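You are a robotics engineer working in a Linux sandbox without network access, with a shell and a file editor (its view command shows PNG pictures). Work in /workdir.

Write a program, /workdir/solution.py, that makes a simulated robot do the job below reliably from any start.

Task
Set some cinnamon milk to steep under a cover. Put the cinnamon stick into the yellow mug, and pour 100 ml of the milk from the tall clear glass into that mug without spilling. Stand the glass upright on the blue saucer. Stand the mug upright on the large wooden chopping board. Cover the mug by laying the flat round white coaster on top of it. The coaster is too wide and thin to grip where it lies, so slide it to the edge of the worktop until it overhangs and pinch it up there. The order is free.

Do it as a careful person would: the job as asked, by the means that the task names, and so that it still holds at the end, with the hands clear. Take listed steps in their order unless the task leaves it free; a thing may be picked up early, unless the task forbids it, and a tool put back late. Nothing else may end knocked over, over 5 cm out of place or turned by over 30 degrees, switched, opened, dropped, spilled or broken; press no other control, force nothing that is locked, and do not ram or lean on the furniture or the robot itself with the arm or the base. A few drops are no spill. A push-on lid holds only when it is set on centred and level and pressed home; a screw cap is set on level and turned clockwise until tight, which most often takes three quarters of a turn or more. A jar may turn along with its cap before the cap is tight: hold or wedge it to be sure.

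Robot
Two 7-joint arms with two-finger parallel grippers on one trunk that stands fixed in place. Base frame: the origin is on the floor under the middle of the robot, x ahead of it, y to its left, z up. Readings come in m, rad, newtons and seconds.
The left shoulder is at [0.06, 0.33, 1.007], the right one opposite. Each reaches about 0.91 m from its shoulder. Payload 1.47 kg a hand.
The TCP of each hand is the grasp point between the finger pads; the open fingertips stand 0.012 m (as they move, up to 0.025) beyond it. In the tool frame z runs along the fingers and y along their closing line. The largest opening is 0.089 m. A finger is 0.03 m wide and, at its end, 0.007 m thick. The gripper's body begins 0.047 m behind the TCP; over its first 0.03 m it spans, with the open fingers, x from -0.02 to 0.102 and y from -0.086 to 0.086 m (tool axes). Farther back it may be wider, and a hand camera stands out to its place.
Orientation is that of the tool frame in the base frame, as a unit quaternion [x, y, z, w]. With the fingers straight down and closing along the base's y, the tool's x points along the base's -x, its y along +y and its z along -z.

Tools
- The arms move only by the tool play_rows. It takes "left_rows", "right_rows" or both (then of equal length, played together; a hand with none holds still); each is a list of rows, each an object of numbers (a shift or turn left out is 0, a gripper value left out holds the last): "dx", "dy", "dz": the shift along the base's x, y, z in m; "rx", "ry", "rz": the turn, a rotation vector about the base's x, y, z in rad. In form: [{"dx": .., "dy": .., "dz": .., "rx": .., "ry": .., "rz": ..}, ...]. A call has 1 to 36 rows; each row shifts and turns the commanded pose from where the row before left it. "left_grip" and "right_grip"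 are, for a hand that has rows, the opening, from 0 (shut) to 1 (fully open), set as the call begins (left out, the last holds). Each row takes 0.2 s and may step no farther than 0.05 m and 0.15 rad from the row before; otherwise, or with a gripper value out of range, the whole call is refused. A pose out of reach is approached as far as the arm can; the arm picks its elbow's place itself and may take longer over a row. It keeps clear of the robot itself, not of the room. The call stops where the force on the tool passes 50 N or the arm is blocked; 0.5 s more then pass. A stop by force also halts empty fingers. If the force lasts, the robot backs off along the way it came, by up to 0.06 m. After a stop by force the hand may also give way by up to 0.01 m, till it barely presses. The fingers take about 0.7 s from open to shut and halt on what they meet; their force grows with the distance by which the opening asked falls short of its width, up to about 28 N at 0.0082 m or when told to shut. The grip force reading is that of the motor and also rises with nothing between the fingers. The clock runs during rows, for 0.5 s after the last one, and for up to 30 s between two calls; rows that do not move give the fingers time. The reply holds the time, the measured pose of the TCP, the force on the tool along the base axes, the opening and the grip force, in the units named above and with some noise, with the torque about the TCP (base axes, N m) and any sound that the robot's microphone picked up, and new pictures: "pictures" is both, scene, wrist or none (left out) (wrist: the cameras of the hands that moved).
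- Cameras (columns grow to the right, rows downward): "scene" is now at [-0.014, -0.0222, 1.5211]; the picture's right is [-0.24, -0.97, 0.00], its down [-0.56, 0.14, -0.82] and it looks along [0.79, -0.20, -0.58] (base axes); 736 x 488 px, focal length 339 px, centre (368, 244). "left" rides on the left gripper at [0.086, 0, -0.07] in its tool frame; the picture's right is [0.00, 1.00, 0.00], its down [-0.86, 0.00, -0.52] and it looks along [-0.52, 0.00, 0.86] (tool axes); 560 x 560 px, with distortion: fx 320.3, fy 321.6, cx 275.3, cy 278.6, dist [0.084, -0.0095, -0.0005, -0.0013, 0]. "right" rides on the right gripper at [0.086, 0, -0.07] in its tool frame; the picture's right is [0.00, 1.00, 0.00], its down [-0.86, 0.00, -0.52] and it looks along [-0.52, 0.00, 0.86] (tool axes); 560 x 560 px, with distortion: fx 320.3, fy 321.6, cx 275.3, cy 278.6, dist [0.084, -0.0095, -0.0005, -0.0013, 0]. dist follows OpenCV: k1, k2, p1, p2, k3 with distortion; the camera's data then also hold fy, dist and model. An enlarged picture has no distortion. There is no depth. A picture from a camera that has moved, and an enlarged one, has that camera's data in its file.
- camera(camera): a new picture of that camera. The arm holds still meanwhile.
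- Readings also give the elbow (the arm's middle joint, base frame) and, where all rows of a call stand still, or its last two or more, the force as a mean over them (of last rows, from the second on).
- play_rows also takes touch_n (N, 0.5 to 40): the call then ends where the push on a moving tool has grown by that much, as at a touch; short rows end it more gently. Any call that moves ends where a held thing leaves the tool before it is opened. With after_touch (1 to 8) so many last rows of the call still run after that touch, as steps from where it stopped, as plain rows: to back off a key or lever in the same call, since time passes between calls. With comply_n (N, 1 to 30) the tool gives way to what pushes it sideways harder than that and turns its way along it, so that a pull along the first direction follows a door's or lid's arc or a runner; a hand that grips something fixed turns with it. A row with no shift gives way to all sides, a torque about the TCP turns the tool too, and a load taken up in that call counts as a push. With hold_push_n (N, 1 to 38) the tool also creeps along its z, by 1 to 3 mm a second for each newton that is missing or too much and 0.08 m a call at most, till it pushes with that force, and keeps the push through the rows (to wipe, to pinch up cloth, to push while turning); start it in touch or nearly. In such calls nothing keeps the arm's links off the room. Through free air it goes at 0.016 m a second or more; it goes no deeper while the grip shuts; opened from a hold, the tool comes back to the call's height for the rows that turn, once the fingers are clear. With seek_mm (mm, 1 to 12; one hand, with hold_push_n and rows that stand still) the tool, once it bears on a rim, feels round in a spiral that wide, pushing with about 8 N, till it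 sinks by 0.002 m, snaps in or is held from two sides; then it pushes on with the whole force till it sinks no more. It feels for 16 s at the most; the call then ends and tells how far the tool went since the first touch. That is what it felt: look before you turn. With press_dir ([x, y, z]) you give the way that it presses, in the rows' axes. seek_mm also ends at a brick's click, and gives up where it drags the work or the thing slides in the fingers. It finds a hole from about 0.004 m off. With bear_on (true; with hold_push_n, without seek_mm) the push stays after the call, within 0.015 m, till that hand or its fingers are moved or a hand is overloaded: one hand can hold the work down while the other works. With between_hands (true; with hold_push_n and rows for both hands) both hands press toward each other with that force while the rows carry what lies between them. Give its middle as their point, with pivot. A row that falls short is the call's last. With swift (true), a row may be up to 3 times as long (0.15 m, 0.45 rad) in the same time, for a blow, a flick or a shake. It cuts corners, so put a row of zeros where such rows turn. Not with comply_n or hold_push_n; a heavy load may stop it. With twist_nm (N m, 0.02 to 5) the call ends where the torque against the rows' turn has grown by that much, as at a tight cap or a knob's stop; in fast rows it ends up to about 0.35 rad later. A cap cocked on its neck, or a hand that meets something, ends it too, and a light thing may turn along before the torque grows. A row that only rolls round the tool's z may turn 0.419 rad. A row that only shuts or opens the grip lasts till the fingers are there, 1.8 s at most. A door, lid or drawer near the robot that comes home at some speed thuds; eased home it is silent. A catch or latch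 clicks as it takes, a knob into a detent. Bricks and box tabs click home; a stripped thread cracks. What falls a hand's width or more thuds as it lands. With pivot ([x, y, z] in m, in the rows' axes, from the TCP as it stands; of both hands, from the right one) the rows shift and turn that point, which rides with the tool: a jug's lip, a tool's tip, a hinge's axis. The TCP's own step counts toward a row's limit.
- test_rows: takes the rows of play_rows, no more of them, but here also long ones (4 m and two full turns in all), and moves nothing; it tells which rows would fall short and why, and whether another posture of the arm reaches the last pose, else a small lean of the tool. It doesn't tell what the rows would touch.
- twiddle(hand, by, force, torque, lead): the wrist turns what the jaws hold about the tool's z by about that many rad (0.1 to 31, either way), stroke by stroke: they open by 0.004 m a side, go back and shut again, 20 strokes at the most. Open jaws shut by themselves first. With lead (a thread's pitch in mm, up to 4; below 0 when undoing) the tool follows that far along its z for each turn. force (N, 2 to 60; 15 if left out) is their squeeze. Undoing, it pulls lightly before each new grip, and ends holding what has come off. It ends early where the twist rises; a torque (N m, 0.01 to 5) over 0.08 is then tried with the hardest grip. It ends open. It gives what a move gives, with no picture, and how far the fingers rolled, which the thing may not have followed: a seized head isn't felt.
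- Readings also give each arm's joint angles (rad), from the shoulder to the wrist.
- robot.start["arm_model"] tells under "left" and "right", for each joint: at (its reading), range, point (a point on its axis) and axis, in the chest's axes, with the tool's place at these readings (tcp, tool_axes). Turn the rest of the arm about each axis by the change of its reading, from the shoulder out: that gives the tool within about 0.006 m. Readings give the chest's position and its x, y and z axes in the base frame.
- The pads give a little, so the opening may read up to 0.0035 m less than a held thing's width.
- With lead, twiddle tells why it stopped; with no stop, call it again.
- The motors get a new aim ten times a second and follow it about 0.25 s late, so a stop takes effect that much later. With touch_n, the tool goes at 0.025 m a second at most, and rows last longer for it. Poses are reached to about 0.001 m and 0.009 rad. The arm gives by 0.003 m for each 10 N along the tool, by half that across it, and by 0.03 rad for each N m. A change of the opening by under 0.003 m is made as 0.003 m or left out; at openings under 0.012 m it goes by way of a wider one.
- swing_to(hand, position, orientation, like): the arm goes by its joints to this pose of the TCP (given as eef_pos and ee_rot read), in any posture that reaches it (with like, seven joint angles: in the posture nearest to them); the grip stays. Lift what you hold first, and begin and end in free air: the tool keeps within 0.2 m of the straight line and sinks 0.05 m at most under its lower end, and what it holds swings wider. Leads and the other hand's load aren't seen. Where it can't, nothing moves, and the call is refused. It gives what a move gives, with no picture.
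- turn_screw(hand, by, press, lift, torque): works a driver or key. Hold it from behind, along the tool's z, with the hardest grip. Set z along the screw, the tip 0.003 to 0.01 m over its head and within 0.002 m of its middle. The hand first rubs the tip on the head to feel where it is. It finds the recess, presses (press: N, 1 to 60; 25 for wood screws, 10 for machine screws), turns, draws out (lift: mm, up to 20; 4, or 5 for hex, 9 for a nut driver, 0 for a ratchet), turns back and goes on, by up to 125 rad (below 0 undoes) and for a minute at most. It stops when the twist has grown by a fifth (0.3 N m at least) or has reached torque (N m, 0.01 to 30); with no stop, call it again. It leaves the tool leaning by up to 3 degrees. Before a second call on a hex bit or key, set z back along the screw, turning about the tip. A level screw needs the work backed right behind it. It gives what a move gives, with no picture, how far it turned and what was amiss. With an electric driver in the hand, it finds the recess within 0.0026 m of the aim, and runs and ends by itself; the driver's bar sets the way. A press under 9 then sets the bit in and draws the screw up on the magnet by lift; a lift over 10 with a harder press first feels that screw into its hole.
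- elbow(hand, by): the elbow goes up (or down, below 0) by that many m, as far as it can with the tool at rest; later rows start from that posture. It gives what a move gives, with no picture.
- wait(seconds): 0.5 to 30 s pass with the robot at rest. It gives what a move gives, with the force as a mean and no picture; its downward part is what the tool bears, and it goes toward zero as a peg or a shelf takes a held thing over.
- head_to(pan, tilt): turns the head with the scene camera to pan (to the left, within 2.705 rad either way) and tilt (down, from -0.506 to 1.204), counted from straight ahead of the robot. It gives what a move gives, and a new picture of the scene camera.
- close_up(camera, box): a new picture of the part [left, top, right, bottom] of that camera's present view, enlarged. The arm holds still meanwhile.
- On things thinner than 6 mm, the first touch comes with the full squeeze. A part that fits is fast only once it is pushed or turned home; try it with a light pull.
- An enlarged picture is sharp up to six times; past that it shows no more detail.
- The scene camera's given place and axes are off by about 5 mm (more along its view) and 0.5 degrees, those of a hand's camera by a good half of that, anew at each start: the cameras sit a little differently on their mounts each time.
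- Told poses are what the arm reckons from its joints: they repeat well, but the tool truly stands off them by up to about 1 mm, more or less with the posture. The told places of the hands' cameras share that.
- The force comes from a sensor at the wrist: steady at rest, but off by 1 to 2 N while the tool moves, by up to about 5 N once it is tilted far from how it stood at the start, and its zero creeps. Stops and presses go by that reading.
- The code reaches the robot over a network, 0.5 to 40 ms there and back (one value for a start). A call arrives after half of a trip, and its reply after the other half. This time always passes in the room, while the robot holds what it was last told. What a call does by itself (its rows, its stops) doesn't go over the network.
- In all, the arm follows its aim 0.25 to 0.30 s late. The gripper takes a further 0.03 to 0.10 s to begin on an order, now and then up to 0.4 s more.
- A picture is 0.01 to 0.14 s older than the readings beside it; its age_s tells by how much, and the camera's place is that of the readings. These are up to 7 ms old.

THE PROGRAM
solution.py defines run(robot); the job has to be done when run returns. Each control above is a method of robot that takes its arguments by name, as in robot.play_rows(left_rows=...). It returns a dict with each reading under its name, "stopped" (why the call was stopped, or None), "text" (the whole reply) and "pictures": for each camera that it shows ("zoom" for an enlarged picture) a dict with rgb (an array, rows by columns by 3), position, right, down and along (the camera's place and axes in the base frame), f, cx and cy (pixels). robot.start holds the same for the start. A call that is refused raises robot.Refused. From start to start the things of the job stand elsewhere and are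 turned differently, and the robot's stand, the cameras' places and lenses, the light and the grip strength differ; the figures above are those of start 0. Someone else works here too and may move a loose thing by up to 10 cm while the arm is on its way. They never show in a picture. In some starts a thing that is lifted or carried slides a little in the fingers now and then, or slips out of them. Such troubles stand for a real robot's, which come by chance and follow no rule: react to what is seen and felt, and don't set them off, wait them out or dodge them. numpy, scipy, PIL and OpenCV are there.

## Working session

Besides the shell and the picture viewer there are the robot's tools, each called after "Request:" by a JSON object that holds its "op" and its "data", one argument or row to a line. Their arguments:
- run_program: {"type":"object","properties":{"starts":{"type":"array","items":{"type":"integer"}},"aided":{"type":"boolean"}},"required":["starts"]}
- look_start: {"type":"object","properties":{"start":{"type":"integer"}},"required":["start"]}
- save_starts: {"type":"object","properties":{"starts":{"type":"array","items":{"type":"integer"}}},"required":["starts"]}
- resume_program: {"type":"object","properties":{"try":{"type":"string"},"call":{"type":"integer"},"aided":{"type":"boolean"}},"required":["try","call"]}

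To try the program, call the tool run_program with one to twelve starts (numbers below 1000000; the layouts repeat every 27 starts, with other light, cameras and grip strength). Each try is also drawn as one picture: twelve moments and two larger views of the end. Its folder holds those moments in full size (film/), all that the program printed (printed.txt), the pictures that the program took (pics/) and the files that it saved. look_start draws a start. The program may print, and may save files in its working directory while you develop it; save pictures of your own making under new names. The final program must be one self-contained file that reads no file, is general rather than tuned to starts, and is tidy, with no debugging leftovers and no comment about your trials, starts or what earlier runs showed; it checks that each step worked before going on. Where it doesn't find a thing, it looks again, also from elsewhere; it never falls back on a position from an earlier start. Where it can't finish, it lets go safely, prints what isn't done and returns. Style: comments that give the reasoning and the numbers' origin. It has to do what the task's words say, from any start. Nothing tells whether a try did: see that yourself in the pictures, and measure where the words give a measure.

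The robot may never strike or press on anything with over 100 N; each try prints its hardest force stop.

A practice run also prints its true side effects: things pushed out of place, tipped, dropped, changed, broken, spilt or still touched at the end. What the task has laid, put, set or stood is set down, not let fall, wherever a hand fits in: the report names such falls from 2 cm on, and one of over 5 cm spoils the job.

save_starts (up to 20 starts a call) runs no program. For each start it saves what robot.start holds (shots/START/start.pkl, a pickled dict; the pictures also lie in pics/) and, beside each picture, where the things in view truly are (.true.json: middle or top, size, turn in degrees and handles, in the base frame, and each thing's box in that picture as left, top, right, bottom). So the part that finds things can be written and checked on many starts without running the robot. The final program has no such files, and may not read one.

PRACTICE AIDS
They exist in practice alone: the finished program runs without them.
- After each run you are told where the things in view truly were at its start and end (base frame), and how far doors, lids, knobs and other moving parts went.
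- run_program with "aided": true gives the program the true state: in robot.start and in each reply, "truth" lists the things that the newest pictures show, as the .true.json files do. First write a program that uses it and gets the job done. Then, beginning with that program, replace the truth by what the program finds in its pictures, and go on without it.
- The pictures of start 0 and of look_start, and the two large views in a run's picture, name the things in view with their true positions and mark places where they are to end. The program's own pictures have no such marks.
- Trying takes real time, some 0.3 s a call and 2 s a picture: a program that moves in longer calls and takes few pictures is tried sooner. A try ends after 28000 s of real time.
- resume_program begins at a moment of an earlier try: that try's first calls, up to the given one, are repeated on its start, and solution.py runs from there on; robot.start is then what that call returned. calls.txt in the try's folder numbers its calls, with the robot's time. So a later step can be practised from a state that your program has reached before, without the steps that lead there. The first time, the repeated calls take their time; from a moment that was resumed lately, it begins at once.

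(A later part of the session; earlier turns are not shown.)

```bash
cd /workdir; cat src/a_head.py src/b_geometry.py src/c_plan.py
```

```text
"""Cinnamon milk, set to steep under a cover.

The mug goes onto the board first, while it is empty. Then the stick goes in, 100 ml of milk are
poured, the glass is stood on the saucer, and the coaster is slid to the edge, pinched and laid on.

The head camera finds the things to about a centimetre, a hand camera again just before each is
used. Moves are chosen by a search over grips and arm postures against a model of the worktop.
Lengths are in m, angles in rad, volumes in ml, and places in the base frame.
"""
from collections import namedtuple
from functools import partial

import cv2
import numpy as np
from scipy.optimize import least_squares
from scipy.spatial.transform import Rotation

DEG = np.pi / 180
UP = np.array([0.0, 0.0, 1.0])
HANDS = ("left", "right")
DOSE = 100.0

# The sizes of the kitchen's things, as measured in enlarged pictures.
TOP, TOP_THICKNESS, TOP_WIDTH = 0.91, 0.028, 1.18       # the worktop
BOARD_SIZE, BOARD_HEIGHT = (0.45, 0.32), 0.018
MUG_HEIGHT, MUG_RADIUS, MUG_INNER, MUG_FLOOR = 0.092, 0.041, 0.0355, 0.006
HANDLE_REACH, HANDLE_LOW, HANDLE_HIGH = 0.076, 0.012, 0.081
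HANDLE_LINE = ((0.050, 0.074), (0.060, 0.074), (0.068, 0.068), (0.070, 0.056), (0.069, 0.044),
               (0.065, 0.033), (0.058, 0.025), (0.049, 0.020))     # its middle, as (reach, height)
GLASS_HEIGHT, GLASS_FOOT_RADIUS, GLASS_RADIUS = 0.140, 0.027, 0.032
GLASS_FLOOR, GLASS_BORE = 0.010, (0.025, 0.030)    # inner radius at the floor and at the rim
GLASS_SOLE, GLASS_LIP = 0.0255, 0.0285          # radii of the lines that its foot and rim show
SAUCER_RADIUS, SAUCER_HEIGHT, SAUCER_WELL = 0.065, 0.018, 0.005
COASTER_RADIUS, COASTER_HEIGHT = 0.066, 0.007
STICK_LENGTH, STICK_WIDTH, STICK_HEIGHT = 0.080, 0.012, 0.010

HEAD = np.array([0.0, 0.0, 1.51])               # about where the head's camera is
OPEN = 0.089                                    # the jaws' widest opening


class Trouble(Exception):
    """A step did not go as planned; it may be tried again after a fresh look."""


class NoWay(Trouble):
    """Neither arm can begin a step as things stand; nothing has been moved."""


# ---------------------------------------------------------------------------------------------
# Geometry and kinematics
# ---------------------------------------------------------------------------------------------

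def heading(angle):
    return np.array([np.cos(angle), np.sin(angle), 0.0])


def bearing(vector):
    return float(np.arctan2(vector[1], vector[0]))


def flat(vectors):
    """Length of the level part of a vector, or of many."""
    return np.hypot(vectors[..., 0], vectors[..., 1])


def at_height(point, z):
    return np.array([point[0], point[1], z])


def turn(vector):
    """Rotation matrices of rotation vectors."""
    return Rotation.from_rotvec(vector).as_matrix()


def turn_between(start, end):
    """Rotation vectors, about the base's axes, that carry one orientation into another."""
    return Rotation.from_matrix(end @ np.swapaxes(start, -1, -2)).as_rotvec()


def tool_frame(azimuth, pitch, roll=0.0):
    """Fingers pointing along an azimuth, pitched down; with no roll the camera is on top."""
    z = heading(azimuth) * np.cos(pitch) - UP * np.sin(pitch)
    y = heading(azimuth - np.pi / 2)
    return turn(z * roll) @ np.column_stack([np.cross(y, z), y, z])


def circle(radius, z, count):
    angles = np.linspace(0, 2 * np.pi, count, endpoint=False)
    return np.column_stack([radius * np.cos(angles), radius * np.sin(angles), np.full(count, z)])


class Arm:
    """Kinematics of one arm from the robot's own model, for many postures at once."""

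    def __init__(self, start, hand):
        model = start["arm_model"][hand]
        chest, chest_axes = np.array(start["chest position"]), np.array(start["chest axes"])
        axes = np.array(model["axis"]) @ chest_axes
        self.axes = axes / np.linalg.norm(axes, axis=1, keepdims=True)
        self.points = np.array(model["point"]) @ chest_axes + chest
        self.tcp = np.array(model["tcp"]) @ chest_axes + chest
        self.frame = (np.array(model["tool_axes"]) @ chest_axes).T
        self.readings = np.array(model["at"])
        self.low, self.high = np.array(model["range"]).T
        self.shoulder = self.points[1]
        self.sense = np.sign(self.axes[0, 2])       # the left arm's first joint turns clockwise
        self.skews = [np.cross(np.eye(3), axis) for axis in self.axes]

    def forward(self, joints):
        """Tool places and frames, joint points and joint axes for postures of shape (n, 7)."""
        angles = (joints - self.readings)[:, :, None, None]
        sines, versines = np.sin(angles), 1 - np.cos(angles)
        rotation = np.broadcast_to(np.eye(3), (len(joints), 3, 3))
        point = np.broadcast_to(self.points[0], (len(joints), 3))
        links = np.diff(np.vstack([self.points, self.tcp]), axis=0)
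        points, axes = [], []
        for j, skew in enumerate(self.skews):
            points.append(point)
            axes.append(rotation @ self.axes[j])
            rotation = rotation @ (np.eye(3) + sines[:, j] * skew + versines[:, j] * (skew @ skew))
            point = point + rotation @ links[j]
        return point, rotation @ self.frame, np.stack(points, 1), np.stack(axes, 1)

    def approach(self, joints, places, frames, rounds, damping=1e-5):
        """Least joint motion toward tool poses, which is how play_rows steers the arm.

        Returns the postures, the error left, and how far each is from a singular posture.
        """
        for remaining in range(rounds, -1, -1):
            place, frame, points, axes = self.forward(joints)
            error = np.hstack([places - place, np.cross(frame, frames, axis=1).sum(2) / 2])
            jacobian = np.concatenate([np.cross(axes, place[:, None] - points), axes], 2)
            gram = np.swapaxes(jacobian, 1, 2) @ jacobian
            if remaining:
                pull = np.linalg.solve(gram + damping * np.eye(6), error[..., None])
                step = (jacobian @ pull)[..., 0]
                step /= np.maximum(1, np.abs(step).max(1, keepdims=True) / 0.6)
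                joints = np.clip(joints + step, self.low, self.high)
        reversed_frame = (frame * frames).sum((1, 2)) < 0
        miss = np.abs(error).max(1) + reversed_frame
        return joints, miss, np.sqrt(np.abs(np.linalg.det(gram)))

    def postures(self, places, frames):
        """Distinct postures for each tool pose, as (index of the pose, joints)."""
        # Seeds: the elbow above the arm's line or to either side of it, times the wrist's bends.
        seeds = np.array([[swivel, 0.3, -1.4 * swivel, 1.7, twist, bend, roll]
                          for swivel in (-0.7, 0.0, 0.7)
                          for twist, bend in ((0, 1.2), (0, -0.9), (2.0, 1.2), (-2.0, 1.2))
                          for roll in (-1.6, 1.6)])
        index = np.repeat(np.arange(len(places)), len(seeds))
        joints = np.tile(seeds, (len(places), 1))
        wrists = (places - 0.25 * frames[:, :, 2] - self.shoulder)[index]
        joints[:, 0] += self.sense * np.arctan2(wrists[:, 1], wrists[:, 0])
        joints, _, _ = self.approach(joints, places[index], frames[index], 14, damping=5e-3)
        joints, miss, _ = self.approach(joints, places[index], frames[index], 4)
        reached = miss < 1e-3
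        index, joints = index[reached], joints[reached]
        _, first = np.unique(np.column_stack([index, np.round(joints / 0.6)]), axis=0,
                             return_index=True)
        return index[first], joints[first]


# ---------------------------------------------------------------------------------------------
# Clearance and the search for moves
# ---------------------------------------------------------------------------------------------

# One straight move of the tool. "load" holds the spheres of a carried thing in the tool frame;
# "touch" lists the (part, obstacle) pairs that are meant to meet, with part "all" for the hand.
Leg = namedtuple("Leg", "place frame width load touch", defaults=(None, ()))

# A way to do one stage of a step: its legs, how much it is disliked, and what it has settled.
Option = namedtuple("Option", "legs cost choice")

# A planned run of stages: "first" and "last" are postures, "choice" is all that has been settled,
# and "stages" holds, for each stage, its legs and what had been settled with it.
Plan = namedtuple("Plan", "hand first last stages cost choice")

Prism = namedtuple("Prism", "x y yaw half_x half_y radius low high")


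def post(place, radius, low, high):
    return Prism(place[0], place[1], 0.0, 0.0, 0.0, radius, low, high)


def spheres(points, radius):
    points = np.reshape(points, (-1, 3))
    return np.column_stack([points, np.broadcast_to(radius, len(points))])


def fingertip(width):
    """How far the fingertips stand beyond the TCP; the linkage swings them out as it shuts."""
    return float(np.interp(width, (0.0, 0.025, 0.061, OPEN), (0.025, 0.024, 0.020, 0.012)))


def finger_spheres(width):
    tip, half = fingertip(width), width / 2
    return np.array([[x, side * (half + out), tip - back, radius]
                     for x in (-0.010, 0.010) for side in (-1, 1)
                     for out, back, radius in ((0.003, 0.004, 0.005), (0.006, 0.022, 0.007))])


def palm_spheres(width):
    """Knuckles, body, the boss under it, camera and wrist housing, from pictures and touches."""
    widths = (0.008, 0.025, 0.061, OPEN)
    out = np.interp(width, widths, (0.056, 0.064, 0.078, 0.086)) - 0.014
    back = np.interp(width, widths, (-0.043, -0.047, -0.058, -0.070))
    paired = [(0, width / 2 + 0.012, fingertip(width) - 0.045, 0.014), (0, out, back, 0.016),
              (0, 0.045, -0.09, 0.016), (0.004, 0.026, -0.071, 0.026), (0, 0.018, -0.115, 0.036),
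              (-0.041, 0.004, -0.097, 0.016)]
    return np.array([(x, side * y, z, r) for x, y, z, r in paired for side in (-1, 1)]
                    + [(0.095, 0, -0.083, 0.022), (0.065, 0, -0.105, 0.014), (0, 0, -0.16, 0.040),
                       (0, 0, -0.21, 0.045), (0, 0, -0.27, 0.047)])


def arm_spheres(arm, points, axes):
    """Upper arm, elbow, the plate that joins its outer end to the forearm, forearm and wrist."""
    elbow, wrist, side = points[:, 3], points[:, 5], -arm.sense * axes[:, 3]
    forearm = axes[:, 4] * np.sign((axes[:, 4] * (wrist - elbow)).sum(1, keepdims=True))
    stub = wrist - 0.25 * forearm
    balls = (((points[:, 1] + 2 * points[:, 2]) / 3, 0.08), (elbow - 0.015 * side, 0.07),
             (elbow + 0.06 * side, 0.065), ((elbow + stub) / 2 + 0.08 * side, 0.055),
             (stub + 0.065 * side, 0.055), (stub, 0.06), (wrist - 0.17 * forearm, 0.055),
             (wrist - 0.09 * forearm, 0.065), (wrist + 0.04 * axes[:, 5], 0.05),
             (wrist - 0.04 * axes[:, 5], 0.05))
    return np.stack([centre for centre, _ in balls], 1), np.array([radius for _, radius in balls])


def gaps(prisms, centres, radii):
    """Distance from spheres (n, m) to upright prisms with round corners (k): shape (n, m, k)."""
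    x, y, yaw, half_x, half_y, radius, low, high = np.array(prisms, np.float32).T
    centres = centres.astype(np.float32)[..., None]
    dx, dy, z = centres[..., 0, :] - x, centres[..., 1, :] - y, centres[..., 2, :]
    a = np.abs(dx * np.cos(yaw) + dy * np.sin(yaw)) - half_x
    b = np.abs(dy * np.cos(yaw) - dx * np.sin(yaw)) - half_y
    side = np.maximum(np.sqrt(np.maximum(a, 0) ** 2 + np.maximum(b, 0) ** 2) - radius, 0)
    over = np.maximum(np.maximum(low - z, z - high), 0)
    return np.sqrt(side * side + over * over) - np.asarray(radii, np.float32)[..., None]


class Planner:
    """Beam search over the stages of a step, for one arm among given obstacles."""

    # Least clearance. Fingers and loads pass close by design; the arm's model is the roughest.
    MARGINS = {"fingers": 0.003, "load": 0.003, "palm": 0.003, "arm": 0.010}
    ROOMY = 0.03            # more clearance than this earns nothing: twice the head camera's error
    LIMIT_MARGIN = 0.07     # rad that every joint stays inside its range

    def __init__(self, hand, arm, obstacles, leeway=0.0):
        self.hand, self.arm, self.leeway = hand, arm, leeway      # leeway is taken off the margins
        self.names, self.prisms = list(obstacles), list(obstacles.values())

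    def clearance(self, joints, width, loads=None, touch=()):
        """The clearance to spare in each posture."""
        place, frame, points, axes = self.arm.forward(joints)
        parts = {"fingers": finger_spheres(width), "palm": palm_spheres(width)}
        if loads is not None:
            parts["load"] = loads
        centres = {part: place[:, None] + balls[..., :3] @ np.swapaxes(frame, 1, 2)
                   for part, balls in parts.items()}
        radii = {part: balls[..., 3] for part, balls in parts.items()}
        centres["arm"], radii["arm"] = arm_spheres(self.arm, points, axes)
        spare = np.ones(len(joints))
        for part, balls in centres.items():
            skipped = {name for who, name in touch if who == part or (who == "all" and part != "arm")}
            if part == "arm":
                skipped.add(self.hand + " base")
            # Only obstacles near the cloud of all these spheres need the exact test.
            low, high = balls.min((0, 1)), balls.max((0, 1))
            near = gaps(self.prisms, (low + high)[None, None] / 2,
                        np.linalg.norm(high - low) / 2 + radii[part].max())[0, 0] < 2 * self.ROOMY
            prisms = [p for p, name, close in zip(self.prisms, self.names, near)
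                      if close and name not in skipped]
            if prisms:
                least = gaps(prisms, balls, radii[part]).min((1, 2))
                spare = np.minimum(spare, least - self.MARGINS[part] + self.leeway)
        # The hand against its own upper arm, and the wrist against the column it stands on.
        own = np.linalg.norm(centres["palm"] - centres["arm"][:, :1], axis=2) - radii["palm"] - 0.08
        column = gaps([self.prisms[self.names.index(self.hand + " base")]], centres["arm"][:, 6:],
                      radii["arm"][6:])
        return np.minimum(spare, np.minimum(own.min(1), column.min((1, 2))))

    def swing_clearance(self, start, ends, width):
        """The clearance to spare on the straight ways in joint space from one posture to many."""
        shares = np.linspace(0, 1, 14)[1:-1, None, None]
        joints = (start + shares * (ends - start)).reshape(-1, 7)
        return self.clearance(joints, width).reshape(len(shares), -1).min(0)

    def follow(self, joints, options):
        """Run each option's legs from its posture. Returns end postures and costs (inf: no way)."""
        joints, cost = joints.copy(), np.zeros(len(joints))
        for number, model in enumerate(options[0].legs):
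            alive = np.flatnonzero(np.isfinite(cost))
            if not len(alive):
                break
            legs = [options[i].legs[number] for i in alive]
            loads = None if model.load is None else np.array([leg.load for leg in legs])
            place, frame, _, _ = self.arm.forward(joints[alive])
            shift = np.array([leg.place for leg in legs]) - place
            spin = turn_between(frame, np.array([leg.frame for leg in legs]))
            # Steps of 3 cm or 0.17 rad are too short to jump over any of the things.
            size = np.maximum(np.linalg.norm(shift, axis=1) / 0.03, np.linalg.norm(spin, axis=1) / 0.17)
            counts = np.maximum(1, np.ceil(size))
            worst = np.zeros(len(alive))
            for step in range(1, int(counts.max()) + 1):
                on = np.flatnonzero((step <= counts) & np.isfinite(worst))
                if not len(on):
                    break
                share, before = (step / counts[on])[:, None], joints[alive[on]]
                after, miss, agility = self.arm.approach(
                    before, place[on] + share * shift[on], turn(share * spin[on]) @ frame[on], 3)
                joints[alive[on]] = after
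                spare = self.clearance(after, model.width, None if loads is None else loads[on],
                                       model.touch)
                limit = np.minimum(after - self.arm.low, self.arm.high - after).min(1)
                travel = np.abs(after - before).max(1)
                # Agility is about 0.1 in the open and 0 with the arm stretched or axes in line.
                unease = (np.maximum(0, 1 - spare / self.ROOMY) ** 2 + np.maximum(0, 1 - limit / 0.4) ** 2
                          + 2 * np.maximum(0, 1 - agility / 0.04) ** 2)
                unease[(miss > 1e-3) | (spare < 0) | (limit < self.LIMIT_MARGIN) | (travel > 0.5)
                       | (agility < 0.008)] = np.inf
                worst[on] = np.maximum(worst[on], unease)
                cost[alive[on]] += 0.03 * travel
            cost[alive] += worst * min(1.0, 3 / len(options[0].legs))
        return joints, cost

    def extend(self, plans, stage, breadth):
        """Try every option of the next stage on every plan, and keep the best."""
        offers = {id(plan.choice): plan.choice for plan in plans}
        offers = {key: stage(self.hand, choice) for key, choice in offers.items()}
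        pairs = [(plan, option) for plan in plans for option in offers[id(plan.choice)]]
        if not pairs:
            return []
        lasts, costs = self.follow(np.array([plan.last for plan, _ in pairs]), [o for _, o in pairs])
        costs += [plan.cost + option.cost for plan, option in pairs]
        return self.best([(plan, option, last, cost) for (plan, option), last, cost
                          in zip(pairs, lasts, costs) if np.isfinite(cost)], breadth)

    @staticmethod
    def best(results, breadth):
        """The cheapest, with at most four postures for an option, so that the beam stays varied."""
        kept, choices, counts = [], {}, {}
        for plan, option, last, cost in sorted(results, key=lambda result: result[3]):
            key = id(option)
            counts[key] = counts.get(key, 0) + 1
            if counts[key] <= 4 and len(kept) < breadth:
                choice = choices.setdefault(key, {**plan.choice, **option.choice})
                kept.append(Plan(plan.hand, plan.first, last, plan.stages + [(option.legs, choice)],
                                 cost, choice))
        return kept

    def search(self, stages, joints, choice, free, breadth):
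        """Plans for all stages, best first.

        They begin in the present posture or, if free, in any posture at the first leg's pose.
        """
        if free:
            options = stages[0](self.hand, choice)
            if not options:
                return []
            index, firsts = self.arm.postures(np.array([o.legs[0].place for o in options]),
                                              np.array([o.legs[0].frame for o in options]))
            if not len(index):
                return []
            lasts, costs = self.follow(firsts, [options[i] for i in index])
            costs += 0.05 * np.abs(firsts - joints).max(1) + [options[i].cost for i in index]
            plans = self.best([(Plan(self.hand, first, first, [], 0.0, choice), options[i], last, cost)
                               for i, first, last, cost in zip(index, firsts, lasts, costs)
                               if np.isfinite(cost)], breadth)
        else:
            plans = self.extend([Plan(self.hand, joints, joints, [], 0.0, choice)], stages[0], breadth)
        for stage in stages[1:]:
            plans = self.extend(plans, stage, breadth)
        return plans
```

```bash
cd /workdir; cat src/d_moves.py
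```

```text
# ---------------------------------------------------------------------------------------------
# The scene, and the ways in which each stage of the job can be done
# ---------------------------------------------------------------------------------------------

# "foot" is the middle of a thing's underside; "yaw" points along the stick or to the handle.
Thing = namedtuple("Thing", "foot yaw")

# A held thing's foot and axes in the tool frame, and its outline as spheres in its own axes.
Grip = namedtuple("Grip", "foot frame outline")

# Where a hand's swings begin and end: they may sink 0.05, and the glass is 0.14 tall.
HIGH = TOP + 0.25

# Side grips, as (pitch of the fingers, height of the TCP, how far it stops short of the axis, cost).
# Each is as low as the palm, 0.047 behind the TCP, allows: the more of a vessel stands above the
# pads, the further it can slide before it is lost, and the flatter the fingers, the more does.
SIDE_GRIPS = {"mug": ((12 * DEG, 0.048, 0.007, 0.0), (20 * DEG, 0.055, 0.008, 1.0),
                      (30 * DEG, 0.060, 0.008, 1.6), (45 * DEG, 0.070, 0.005, 3.2),
                      (62 * DEG, 0.066, 0.005, 3.2)),
              "glass": ((20 * DEG, 0.070, 0.005, 0.0), (26 * DEG, 0.075, 0.007, 0.3))}
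WIDTHS = {"mug": 0.080, "glass": 0.059, "stick": STICK_WIDTH, "coaster": COASTER_HEIGHT}
STAND_OFF = 0.085       # from here the open fingertips are 0.03 clear of the mug
CARRY = 0.035           # vessels are carried low, just over the board and saucer, in case they slip

STICK_OPENING = 0.036   # leaves 0.012 to either side of the stick
STICK_END = 0.014       # the stick is held this far from its end, so that the rest can hang down
FINGER_HALF = 0.015     # half the width of a finger

OVERHANG_DEPTH = 0.024  # the coaster's middle stays this far on the worktop: 0.042 overhangs
PINCH_OPENING = 0.04
PINCH_RADIUS = MUG_RADIUS + 0.005   # the lower fingertip has to stay outside the mug's rim

MOST_TILT = 88 * DEG    # the glass is all but empty there


def fan(middle, reach, step):
    """Angles to both sides of a middle one, each with a small cost for its distance from it."""
    count = int(round(reach / step))
    return [(middle + k * step, 0.15 * (k * step) ** 2) for k in range(-count, count + 1)]


def outline(name, yaw=0.0):
    """A thing's outline as spheres about its foot; yaw turns the mug's handle."""
    if name == "mug":
        handle = [heading(yaw) * (HANDLE_REACH - 0.012) + UP * z for z in (0.025, 0.047, 0.069)]
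        return np.vstack([spheres(circle(MUG_RADIUS, 0, 10), 0), spheres(handle, 0.012),
                          spheres(UP * MUG_HEIGHT / 2, MUG_RADIUS),
                          spheres(circle(MUG_RADIUS, MUG_HEIGHT, 10), 0)])
    if name == "glass":
        return np.vstack([spheres(circle(GLASS_FOOT_RADIUS, 0, 8), 0),
                          spheres(np.outer((0.03, 0.055, 0.08, 0.108), UP), (0.028, 0.029, 0.030, 0.031)),
                          spheres(circle(GLASS_RADIUS, GLASS_HEIGHT, 8), 0)])
    if name == "coaster":
        return spheres(circle(COASTER_RADIUS, 0, 14), 0)
    return spheres([(x, 0, STICK_HEIGHT / 2) for x in (-0.035, 0, 0.035)], STICK_HEIGHT / 2)


def grip_on(foot, axes, shape, place, frame):
    """The grip of a tool at (place, frame) on a thing at (foot, axes)."""
    return Grip((foot - place) @ frame, frame.T @ axes, shape)


def slip(before, after):
    """How far a held thing has slid and turned between two grips."""
    return np.linalg.norm([after.foot - before.foot, turn_between(before.frame, after.frame)], axis=1)


def carrying(grip, foot, axes, width, touch=()):
    """The leg that brings a held thing to a foot and axes."""
    frame = axes @ grip.frame.T
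    load = spheres(grip.outline[:, :3] @ grip.frame.T + grip.foot, grip.outline[:, 3])
    return Leg(foot - frame @ grip.foot, frame, width, load, touch)


class Scene:
    """What is known of the worktop and the things on it."""

    def __init__(self, facing, edge):
        self.facing, self.edge = facing, edge       # the front edge: its inward bearing and distance
        self.inward, self.leftward = heading(facing), heading(facing + np.pi / 2)
        self.middle = 0.0           # where along that edge the worktop's middle is, to about 0.05
        self.things = {}
        self.missing = set()        # things that were searched for in vain; they stay as obstacles
        self.spiced = False         # whether the stick is in the mug
        self.filled = None          # the milk that the glass held at first
        self.milk = None            # and what it holds now

    def knows(self, *names):
        return all(name in self.things and name not in self.missing for name in names)

    def spice(self):
        self.spiced = True
        self.things.pop("stick", None)

    def poured(self):
        """A pour is true to about 3 ml, so 5 ml short is not topped up; an empty glass gives no more."""
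        return self.filled is not None and self.milk < max(self.filled - DOSE + 5, 10)

    def covered(self):
        return "coaster" in self.things and self.things["coaster"].foot[2] > TOP + MUG_HEIGHT / 2

    def depth(self, point):
        """How far a point lies behind the front edge."""
        return float(np.dot(point, self.inward)) - self.edge

    def spot(self, along, depth):
        """The point of the worktop at a place along its edge and a depth behind it."""
        return self.leftward * along + self.inward * (self.edge + depth) + UP * TOP

    def within_ends(self, points, margin):
        return np.abs(points @ self.leftward - self.middle) < TOP_WIDTH / 2 - margin

    def on_board(self, points, margin):
        """Whether points lie over the board, at least a margin from its edges."""
        if "board" not in self.things:
            return np.zeros(points.shape[:-1], bool)
        foot, yaw = self.things["board"]
        offsets = np.abs((points - foot) @ turn(UP * yaw))[..., :2]
        return np.all(offsets < np.array(BOARD_SIZE) / 2 - margin, axis=-1)

    def ground(self, name, points):
        """The heights at which a thing rests if its middle is over these points."""
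        heights = TOP + BOARD_HEIGHT * (self.on_board(points, 0.0) & (name != "board"))
        for upper, lower, reach, rise in (("coaster", "mug", MUG_RADIUS, MUG_HEIGHT),
                                          ("glass", "saucer", 0.03, SAUCER_WELL)):
            if name == upper and lower in self.things:
                foot = self.things[lower].foot
                heights = np.where(flat(points - foot) < reach, foot[2] + rise, heights)
        return heights

    def free_spots(self, name, around):
        """Level, free places for a vessel near a point, as (foot, cost)."""
        others = [prism for other, prism in self.obstacles().items()
                  if other in self.things and other not in (name, "board")]
        spots = []
        for offset in np.vstack([np.zeros(3), circle(0.04, 0, 6), circle(0.09, 0, 8), circle(0.16, 0, 8)]):
            point = at_height(around + offset, TOP)
            if self.depth(point) > 0.06 and gaps(others, point[None, None], 0.0).min() > MUG_RADIUS + 0.01:
                if self.on_board(point, MUG_RADIUS):
                    spots.append((point + UP * BOARD_HEIGHT, 10 * flat(offset)))
                elif self.within_ends(point, 0.12) and not self.on_board(point, -MUG_RADIUS - 0.01):
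                    spots.append((point, 10 * flat(offset)))
        return spots[:8]

    def slab(self, near, far, high):
        middle = self.inward * (self.edge + (near + far) / 2)
        return Prism(middle[0], middle[1], self.facing, (far - near) / 2, 2.0, 0.0, 0.0, high)

    def obstacles(self):
        # Whatever stands behind the job's things is kept clear of as one block, and so is the
        # far side of the aisle, which is 0.97 wide.
        behind = max([0.3] + [self.depth(thing.foot) for name, thing in self.things.items()
                              if name != "board"]) + 0.09
        found = {"worktop": self.slab(0.0, 2.0, TOP), "behind": self.slab(behind, 2.0, TOP + 0.12),
                 "aisle": self.slab(-2.0, -0.9, 2.5)}
        for name, (foot, yaw) in self.things.items():
            x, y, z = foot
            if name == "board":
                found[name] = Prism(x, y, yaw, BOARD_SIZE[0] / 2, BOARD_SIZE[1] / 2, 0, z, z + BOARD_HEIGHT)
            elif name == "stick":
                found[name] = Prism(x, y, yaw, STICK_LENGTH / 2, STICK_WIDTH / 2, 0, z, z + STICK_HEIGHT)
            else:
                radius, height = {"mug": (MUG_RADIUS, MUG_HEIGHT), "glass": (GLASS_RADIUS, GLASS_HEIGHT),
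                                  "saucer": (SAUCER_RADIUS, SAUCER_HEIGHT),
                                  "coaster": (COASTER_RADIUS, COASTER_HEIGHT)}[name]
                found[name] = post(foot, radius, z, z + height)
            if name == "mug":
                x, y, _ = foot + heading(yaw) * (HANDLE_REACH - 0.02)
                found["handle"] = Prism(x, y, yaw, 0.013, 0.0, 0.007, z + HANDLE_LOW, z + HANDLE_HIGH)
        return found


class Moves:
    """Stages for the planner. Each lists its options, given the hand and the choices so far."""

    def __init__(self, scene, arms):
        self.scene, self.arms = scene, arms

    def outward(self, hand, point):
        """The bearing from a shoulder to a point, along which the arm reaches best."""
        return bearing(point - self.arms[hand].shoulder)

    def overhead(self, hand, place, frame, width, **extras):
        """The leg to high over a place, drawn in to where the wrist is at most 0.58 from the shoulder."""
        wrist = at_height(place, HIGH) - 0.25 * frame[:, 2] - self.arms[hand].shoulder
        excess = max(0.0, flat(wrist) - np.sqrt(0.58 ** 2 - wrist[2] ** 2))
        return Leg(at_height(place, HIGH) - heading(bearing(wrist)) * min(excess, 0.2), frame, width, **extras)

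    def afresh(self, failed, stage, hand, choice):
        """A stage's options; those within 20 degrees of an orientation that has failed are less liked."""
        def repeats(frame):
            return sum(np.linalg.norm(turn_between(other, frame)) < 20 * DEG for other in failed)

        return [option._replace(cost=option.cost + 0.4 * repeats(option.legs[-1].frame))
                for option in stage(hand, choice)]

    def look_out(self, point, hand, choice):
        """High over the worktop, where the camera looks steeply at a point or as near to it as can be."""
        options = []
        for aside in (0.0, 0.12, -0.12, 0.3, -0.3, 0.5, -0.5):
            aim = at_height(point, HIGH + 0.02) + self.scene.leftward * aside
            for azimuth, cost in fan(self.outward(hand, aim), 30 * DEG, 30 * DEG):
                leg = Leg(aim - heading(azimuth) * 0.17, tool_frame(azimuth, 35 * DEG), OPEN)
                options.append(Option([leg], cost + 10 * abs(aside), {}))
        return options

    def routes(self, start, end):
        """Ways for a held thing's foot, as (three waypoints, cost): low, round either side, or over."""
        low, middle = max(TOP + CARRY, end[2] + 0.017), (start + end) / 2
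        if flat(end - start) < 0.025:
            return [([at_height(point, max(start[2], end[2] + 0.017)) for point in (start, middle, end)], 0.0)]
        # The way round the front stays over the worktop, so that what slips does not go to the floor.
        front = middle - self.scene.inward * np.clip(self.scene.depth(middle) - 0.05, 0.0, 0.13)
        routes = []
        for via, z, cost in ((middle, low, 0.0), (front, low, 0.25), (middle + 0.09 * self.scene.inward, low, 0.3),
                             (middle, TOP + GLASS_HEIGHT + 0.03, 1.2)):
            # Passing over the saucer is less liked, since a vessel that slid lower would take it along.
            if "saucer" in self.scene.things:
                spans = flat(np.linspace((start, via), (via, end), 20) - self.scene.things["saucer"].foot)
                cost += 0.5 * (spans.min() < SAUCER_RADIUS + MUG_RADIUS)
            routes.append(([at_height(point, z) for point in (start, via, end)], cost))
        return routes

    def carry(self, name, choice, waypoints, azimuth):
        """Legs that take the held thing, upright, through waypoints and round to an azimuth."""
        gone = (("all", name),) + ((("all", "handle"),) if name == "mug" else ())
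        swept = (azimuth - choice["azimuth"] + np.pi) % (2 * np.pi) - np.pi
        return [carrying(choice["grip"], point, turn(UP * (choice["azimuth"] + share * swept)),
                         choice["width"], gone + ((("load", "worktop"), ("load", "board"), ("load", "saucer"))
                                                  if share == 0 else ()))
                for point, share in zip(waypoints, (0, 0.5, 1))]

    # ----- the mug and the glass -----

    def side_pose(self, name, choice):
        """The tool's pose when it grips a vessel."""
        place = (self.scene.things[name].foot + UP * choice["height"]
                 - heading(choice["azimuth"]) * choice["short"])
        return place, tool_frame(choice["azimuth"], choice["pitch"])

    def reach_vessel(self, name, hand, choice):
        """From high up to a place before the vessel from which the hand's camera sees all of it."""
        options = []
        for azimuth, cost in fan(self.outward(hand, self.scene.things[name].foot), 75 * DEG, 15 * DEG):
            for pitch, height, short, grip_cost in SIDE_GRIPS[name]:
                settled = {"azimuth": azimuth, "pitch": pitch, "height": height, "short": short}
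                place, frame = self.side_pose(name, settled)
                near = place - heading(azimuth) * STAND_OFF + UP * 0.04
                options.append(Option([self.overhead(hand, near, frame, OPEN), Leg(near, frame, OPEN)],
                                      cost + grip_cost, settled))
        return options

    def take_vessel(self, name, hand, choice):
        """Level with the grip, then straight in, so that the pads slide along the round wall."""
        foot, yaw = self.scene.things[name]
        azimuth = choice["azimuth"]
        place, frame = self.side_pose(name, choice)
        grip = grip_on(foot, turn(UP * azimuth), outline(name, yaw - azimuth), place, frame)
        legs = [Leg(place - heading(azimuth) * STAND_OFF, frame, OPEN),
                Leg(place, frame, OPEN, touch=(("all", name),))]
        return [Option(legs, 0.0, {"grip": grip, "foot": foot, "width": WIDTHS[name],
                                   "handle": yaw - azimuth})]

    def put_vessel(self, name, spots, hand, choice):
        """Carry a vessel to one of the spots, given as (foot, cost), and stand it there."""
        options = []
        for spot, spot_cost in spots:
            for azimuth, cost in fan(self.outward(hand, spot), 60 * DEG, 20 * DEG) + [(choice["azimuth"], 0.0)]:
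                for waypoints, route_cost in self.routes(choice["foot"], spot):
                    legs = self.carry(name, choice, waypoints, azimuth)
< truncated lines 271-275 >
...ons

    def leave_vessel(self, name, hand, choice):
        """Straight back with open fingers, then up."""
        leg = choice["leg"]
        back = leg.place - heading(choice["azimuth"]) * STAND_OFF
        gone = (("all", name), ("all", "handle")) if name == "mug" else (("all", name),)
        return [Option([Leg(back, leg.frame, OPEN, touch=gone),
                        self.overhead(hand, back, leg.frame, OPEN, touch=gone)], 0.0, {})]

    def board_spots(self):
        """Places on the board, with the mug's wall at least 0.065 from its edges."""
        foot, yaw = self.scene.things["board"]
        spots = [foot + UP * BOARD_HEIGHT + heading(yaw) * along + heading(yaw + np.pi / 2) * across
                 for along in (-0.10, -0.06, 0.06, 0.10) for across in (-0.05, 0.0, 0.05)]
        # Everything else is brought to the mug, so it should be near the arm that reaches the
        # glass; with its fingers steeply down, as for the stick, an arm works well out to 0.65.
        glass = self.scene.things.get("glass", self.scene.things["mug"]).foot
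        shoulder = min((arm.shoulder for arm in self.arms.values()),
                       key=lambda point: flat(point - glass) + 2 * flat(point - foot))
        costs = [8 * max(0.0, flat(spot - shoulder) - 0.65) + 2 * flat(spot - foot) for spot in spots]
        return sorted(zip(spots, costs), key=lambda pair: pair[1])[:3]

    def saucer_spots(self):
        return [(self.scene.things["saucer"].foot + UP * SAUCER_WELL, 0.0)]

    # ----- pouring -----

    def tipped(self, choice, tilt):
        """The leg that holds the glass at a tilt, with its lip over the mug and its wall off the rim."""
        mug = self.scene.things["mug"].foot
        toward = heading(choice["azimuth"] + choice["slant"])
        slope = tilt + np.arctan2(GLASS_RADIUS - GLASS_FOOT_RADIUS, GLASS_HEIGHT)
        # The wall keeps 0.012 from the rim, more while the glass is still upright. The lip ends
        # 0.008 short of the mug's axis, since the stream leaves it with some speed.
        gap, lip = np.interp(tilt, (0, 30 * DEG), (0.025, 0.012)), -0.008
        rise = min(0.075, (gap + (lip + MUG_RADIUS) * np.cos(slope)) / np.sin(slope))
        if slope < np.pi / 4:
            lip = min(lip, (rise * np.sin(slope) - gap) / np.cos(slope) - MUG_RADIUS)
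        axes = turn(np.cross(UP, toward) * tilt) @ turn(UP * choice["azimuth"])
        foot = (mug + toward * lip + UP * (MUG_HEIGHT + rise)
                - axes @ (heading(choice["slant"]) * GLASS_RADIUS + UP * GLASS_HEIGHT))
        return carrying(choice["grip"], foot, axes, choice["width"], (("all", "glass"), ("load", "mug")))

    def bring_glass(self, hand, choice):
        """Carry the glass to the mug's side.

        It will be tipped slantwise: straight sideways the palm would bear on the mug's rim, and
        straight ahead the wrist would have to climb high over it.
        """
        options = []
        for azimuth, cost in fan(self.outward(hand, self.scene.things["mug"].foot), 60 * DEG, 20 * DEG):
            for slant, slant_cost in ((45, 0.0), (-45, 0.0), (28, 0.2), (-28, 0.2), (58, 0.2), (-58, 0.2)):
                settled = {**choice, "azimuth": azimuth, "slant": slant * DEG}
                stance = self.tipped(settled, 0.0)
                settled["foot"] = foot = stance.place + stance.frame @ choice["grip"].foot
                for waypoints, route_cost in self.routes(choice["foot"], foot - UP * 0.017):
                    legs = self.carry("glass", choice, waypoints, azimuth)
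                    legs.append(stance._replace(touch=legs[-1].touch))
                    options.append(Option(legs, cost + slant_cost + route_cost, settled))
        return options

    def tip_glass(self, hand, choice):
        """All the way over and back."""
        tilts = (15 * DEG, 30 * DEG, 50 * DEG, 70 * DEG, MOST_TILT, 60 * DEG, 30 * DEG, 0.0)
        return [Option([self.tipped(choice, tilt) for tilt in tilts], 0.0, {})]

    # ----- the stick -----

    def stick_pose(self, choice):
        """The tool's pose with the lowest corner of its pads on the worktop beside the stick."""
        corner = self.scene.things["stick"].foot - heading(choice["azimuth"]) * (STICK_LENGTH / 2 - STICK_END)
        place = corner + tool_frame(choice["azimuth"], choice["pitch"]) @ (FINGER_HALF, 0, -fingertip(STICK_WIDTH))
        return place, tool_frame(choice["azimuth"], choice["pitch"], choice["roll"])

    def reach_stick(self, hand, choice):
        """The fingers slope along the stick, over one of its ends."""
        options = []
        for end in (0.0, np.pi):
            for pitch, cost in ((42, 0.0), (52, 0.1), (62, 0.3), (75, 0.6), (87, 0.8)):
                for roll in (0.0, np.pi):
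                    settled = {"azimuth": self.scene.things["stick"].yaw + end, "pitch": pitch * DEG, "roll": roll}
                    place, frame = self.stick_pose(settled)
                    near = place + UP * 0.06 - heading(settled["azimuth"]) * 0.02
                    options.append(Option([self.overhead(hand, near, frame, STICK_OPENING),
                                           Leg(near, frame, STICK_OPENING)], cost + 0.05 * roll, settled))
        return options

    def take_stick(self, hand, choice):
        foot, yaw = self.scene.things["stick"]
        azimuth = yaw if np.cos(yaw - choice["azimuth"]) > 0 else yaw + np.pi
        place, frame = self.stick_pose({**choice, "azimuth": azimuth})
        grip = grip_on(foot, turn(UP * azimuth), outline("stick"), place, frame)
        touch = (("all", "stick"), ("fingers", "worktop"), ("fingers", "board"), ("load", "worktop"),
                 ("load", "board"))
        lifted = foot + UP * 0.04
        legs = [Leg(place + UP * 0.025, frame, STICK_OPENING), Leg(place, frame, STICK_OPENING, touch=touch),
                carrying(grip, lifted, turn(UP * azimuth), STICK_WIDTH, touch)]
        raised = self.overhead(hand, place, frame, STICK_WIDTH, load=legs[-1].load, touch=touch)
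        return [Option(legs + [raised], 0.0, {"grip": grip, "azimuth": azimuth})]

    def stick_in_mug(self, choice):
        """Legs to over the mug and into it, with the hand rolled over so that the stick hangs down."""
        grip, pitch = choice["grip"], choice["drop pitch"]
        frame = tool_frame(choice["drop azimuth"], pitch, choice["roll"] + np.pi)
        axes = frame @ grip.frame
        held = grip.foot + grip.frame @ (STICK_END - STICK_LENGTH / 2, 0, 0)
        # The held end goes 0.02 past the mug's axis and the free end to 0.005 over its floor,
        # unless the fingers' lower edge would then come within 0.007 of the near rim.
        past, rim = 0.02, np.sqrt(MUG_INNER ** 2 - 0.021 ** 2)
        clear = MUG_HEIGHT + (2 * FINGER_HALF + 0.007 - (past + rim) * np.sin(pitch)) / np.cos(pitch)
        height = max(MUG_FLOOR + 0.005 - axes[2, 0] * (STICK_LENGTH - STICK_END), clear)
        point = self.scene.things["mug"].foot + heading(choice["drop azimuth"]) * past + UP * height
        foot = point + frame @ (grip.foot - held)
        gone = (("all", "stick"),)
        return [carrying(grip, foot + UP * 0.11, axes, STICK_WIDTH, gone),
                carrying(grip, foot, axes, STICK_WIDTH, gone + (("fingers", "mug"), ("load", "mug"),
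                                                                ("load", "board")))]

    def bring_stick(self, hand, choice):
        options = []
        for azimuth, cost in fan(self.outward(hand, self.scene.things["mug"].foot), 150 * DEG, 30 * DEG):
            for pitch, pitch_cost in ((72, 0.0), (62, 0.1), (52, 0.3), (40, 0.5), (30, 0.7)):
                # The stick has to hang within 28 degrees of upright to fit the mug's bore.
                if 88 * DEG < pitch * DEG + choice["pitch"] < 118 * DEG:
                    settled = {**choice, "drop azimuth": azimuth, "drop pitch": pitch * DEG}
                    over = self.stick_in_mug(settled)[0]
                    turned = self.overhead(hand, over.place, over.frame, STICK_WIDTH, load=over.load, touch=over.touch)
                    options.append(Option([turned, over], 0.2 * cost + pitch_cost, settled))
        return options

    def put_stick(self, hand, choice):
        over, inside = self.stick_in_mug(choice)
        out = Leg(inside.place + UP * 0.07, inside.frame, 0.02, touch=inside.touch)
        return [Option([over, inside, out, self.overhead(hand, out.place, out.frame, 0.02)], 0.0, {})]

    # ----- the coaster -----

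    def reach_coaster(self, hand, choice):
        """Shut fingers over the coaster's middle."""
        foot, options = self.scene.things["coaster"].foot, []
        for azimuth, cost in fan(self.outward(hand, foot), 80 * DEG, 40 * DEG):
            for pitch, pitch_cost in ((90, 0.0), (70, 0.3), (50, 0.6)):
                frame = tool_frame(azimuth, pitch * DEG)
                near = foot + UP * 0.15 - heading(azimuth) * 0.09 * np.cos(pitch * DEG)
                options.append(Option([self.overhead(hand, near, frame, 0.0), Leg(near, frame, 0.0)],
                                      cost + pitch_cost, {"frame": frame}))
        return options

    def slide_coaster(self, ends, hand, choice):
        """Press on its middle and draw it to one of the ends, given as (place along the edge, cost)."""
        foot, frame, options = self.scene.things["coaster"].foot, choice["frame"], []
        lowest = frame @ (-FINGER_HALF if frame[2, 0] > 0.05 else 0.0, 0, fingertip(0.0))
        place = foot + UP * COASTER_HEIGHT - lowest
        # It may brush past the board, whose place is only known to 0.015, so it is drawn smaller.
        grip = grip_on(foot, np.eye(3), spheres(circle(COASTER_RADIUS - 0.015, 0, 14), 0), place, frame)
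        touch = (("all", "coaster"), ("fingers", "worktop"), ("load", "worktop"))
        if foot[2] > TOP:
            touch += (("fingers", "board"), ("load", "board"))
        for along, cost in ends:
            end = self.scene.spot(along, OVERHANG_DEPTH)
            drawn = carrying(grip, end, np.eye(3), 0.0, touch)
            options.append(Option([Leg(place + UP * 0.015, frame, 0.0), Leg(place, frame, 0.0, touch=touch), drawn,
                                   Leg(drawn.place + UP * 0.03, frame, 0.0, touch=touch),
                                   self.overhead(hand, drawn.place, frame, 0.0)], cost, {"foot": end}))
        return options

    def pinch_pose(self, choice):
        frame = tool_frame(choice["azimuth"], 0.0, choice["roll"])
        place = (self.scene.things["coaster"].foot + UP * COASTER_HEIGHT / 2
                 - frame[:, 2] * (PINCH_RADIUS + fingertip(COASTER_HEIGHT)))
        return place, frame

    def reach_overhang(self, hand, choice):
        """Level fingers, one over the other, before the overhang and high enough to look at it."""
        options = []
        # A coaster that lies askew on the mug is pinched again, from wherever it stands out.
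        for azimuth, cost in (fan(self.outward(hand, self.scene.things["mug"].foot), 90 * DEG, 15 * DEG)
                              if self.scene.covered() else fan(self.scene.facing, 30 * DEG, 10 * DEG)):
            for roll in (-np.pi / 2, np.pi / 2):
                settled = {"azimuth": azimuth, "roll": roll}
                place, frame = self.pinch_pose(settled)
                near = place - frame[:, 2] * 0.04 + UP * 0.10
                options.append(Option([self.overhead(hand, near, frame, PINCH_OPENING),
                                       Leg(near, frame, PINCH_OPENING)], cost, settled))
        return options

    def pinch_coaster(self, hand, choice):
        foot = self.scene.things["coaster"].foot
        place, frame = self.pinch_pose(choice)
        axes = turn(UP * choice["azimuth"])
        grip = grip_on(foot, axes, outline("coaster"), place, frame)
        touch = (("all", "coaster"), ("load", "worktop"), ("load", "mug"))
        # The hand goes up and a little back, to take the lower knuckle round the edge.
        lifted = foot - frame[:, 2] * 0.01 + UP * 0.09
        legs = [Leg(place - frame[:, 2] * 0.04, frame, PINCH_OPENING),
                Leg(place, frame, PINCH_OPENING, touch=touch), carrying(grip, lifted, axes, COASTER_HEIGHT, touch)]
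        return [Option(legs, 0.0, {"grip": grip, "foot": lifted})]

    def bring_coaster(self, hand, choice):
        """To just before the mug, and high enough for the camera to see its rim."""
        mug, options = self.scene.things["mug"], []
        rim = mug.foot + UP * MUG_HEIGHT
        for azimuth, cost in fan(self.outward(hand, rim), 75 * DEG, 15 * DEG):
            # The lower finger opens to below the top of the handle, so it has to pass beside it.
            if np.cos(mug.yaw - azimuth) < -np.cos(30 * DEG):
                continue
            for rise, rise_cost in ((0.075, 0.0), (0.04, 0.3), (0.11, 0.3)):
                before = rim - heading(azimuth) * 0.05 + UP * rise
                start = at_height(choice["foot"], before[2])
                legs = self.carry("coaster", {**choice, "width": COASTER_HEIGHT},
                                  (start, (start + before) / 2, before), azimuth)
                options.append(Option(legs, cost + rise_cost, {"azimuth": azimuth}))
        return options

    def lay_coaster(self, hand, choice):
        """Down onto the rim, then straight back from under it, and up."""
        rim, axes = self.scene.things["mug"].foot + UP * MUG_HEIGHT, turn(UP * choice["azimuth"])
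        touch = (("all", "coaster"), ("load", "mug"), ("fingers", "mug"), ("fingers", "handle"))
        over, laid = (carrying(choice["grip"], rim + UP * rise, axes, COASTER_HEIGHT, touch)
                      for rise in (0.025, 0.0))
        back = laid.place - laid.frame[:, 2] * 0.06
        return [Option([over, laid, Leg(back, laid.frame, 0.025, touch=touch),
                        self.overhead(hand, back, laid.frame, 0.025, touch=touch)], 0.0, {})]


def parked(arm, hand, scene):
    """A folded posture, 66 degrees to the side: out of the head's view, yet clear of the aisle."""
    side = 1 if hand == "left" else -1
    return np.array([arm.sense * (scene.facing + side * 66 * DEG), -0.3, 0.0, 1.8, 0.0, 1.45, 0.0])


def robot_obstacles(arms, hand, other_joints):
    """The robot's own stand, head and arm bases, and the other arm where it rests."""
    found = {"stand": Prism(0.0, 0.0, 0.0, 0.22, 0.45, 0.0, 0.0, 0.76),
             "neck": post((-0.05, 0.0), 0.06, 0.7, 1.6), "head": post((-0.02, 0.0), 0.11, 1.38, 1.65)}
    for name, arm in arms.items():
        found[name + " base"] = post(arm.shoulder, 0.075 if name == hand else 0.11, 0.7, 1.08)
        if name != hand:
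            place, _, points, _ = arm.forward(other_joints[None])
            for label, point in (("elbow", points[0, 3]), ("wrist", points[0, 5]), ("hand", place[0])):
                found["other " + label] = post(point, 0.12, point[2] - 0.12, point[2] + 0.12)
    return found
```

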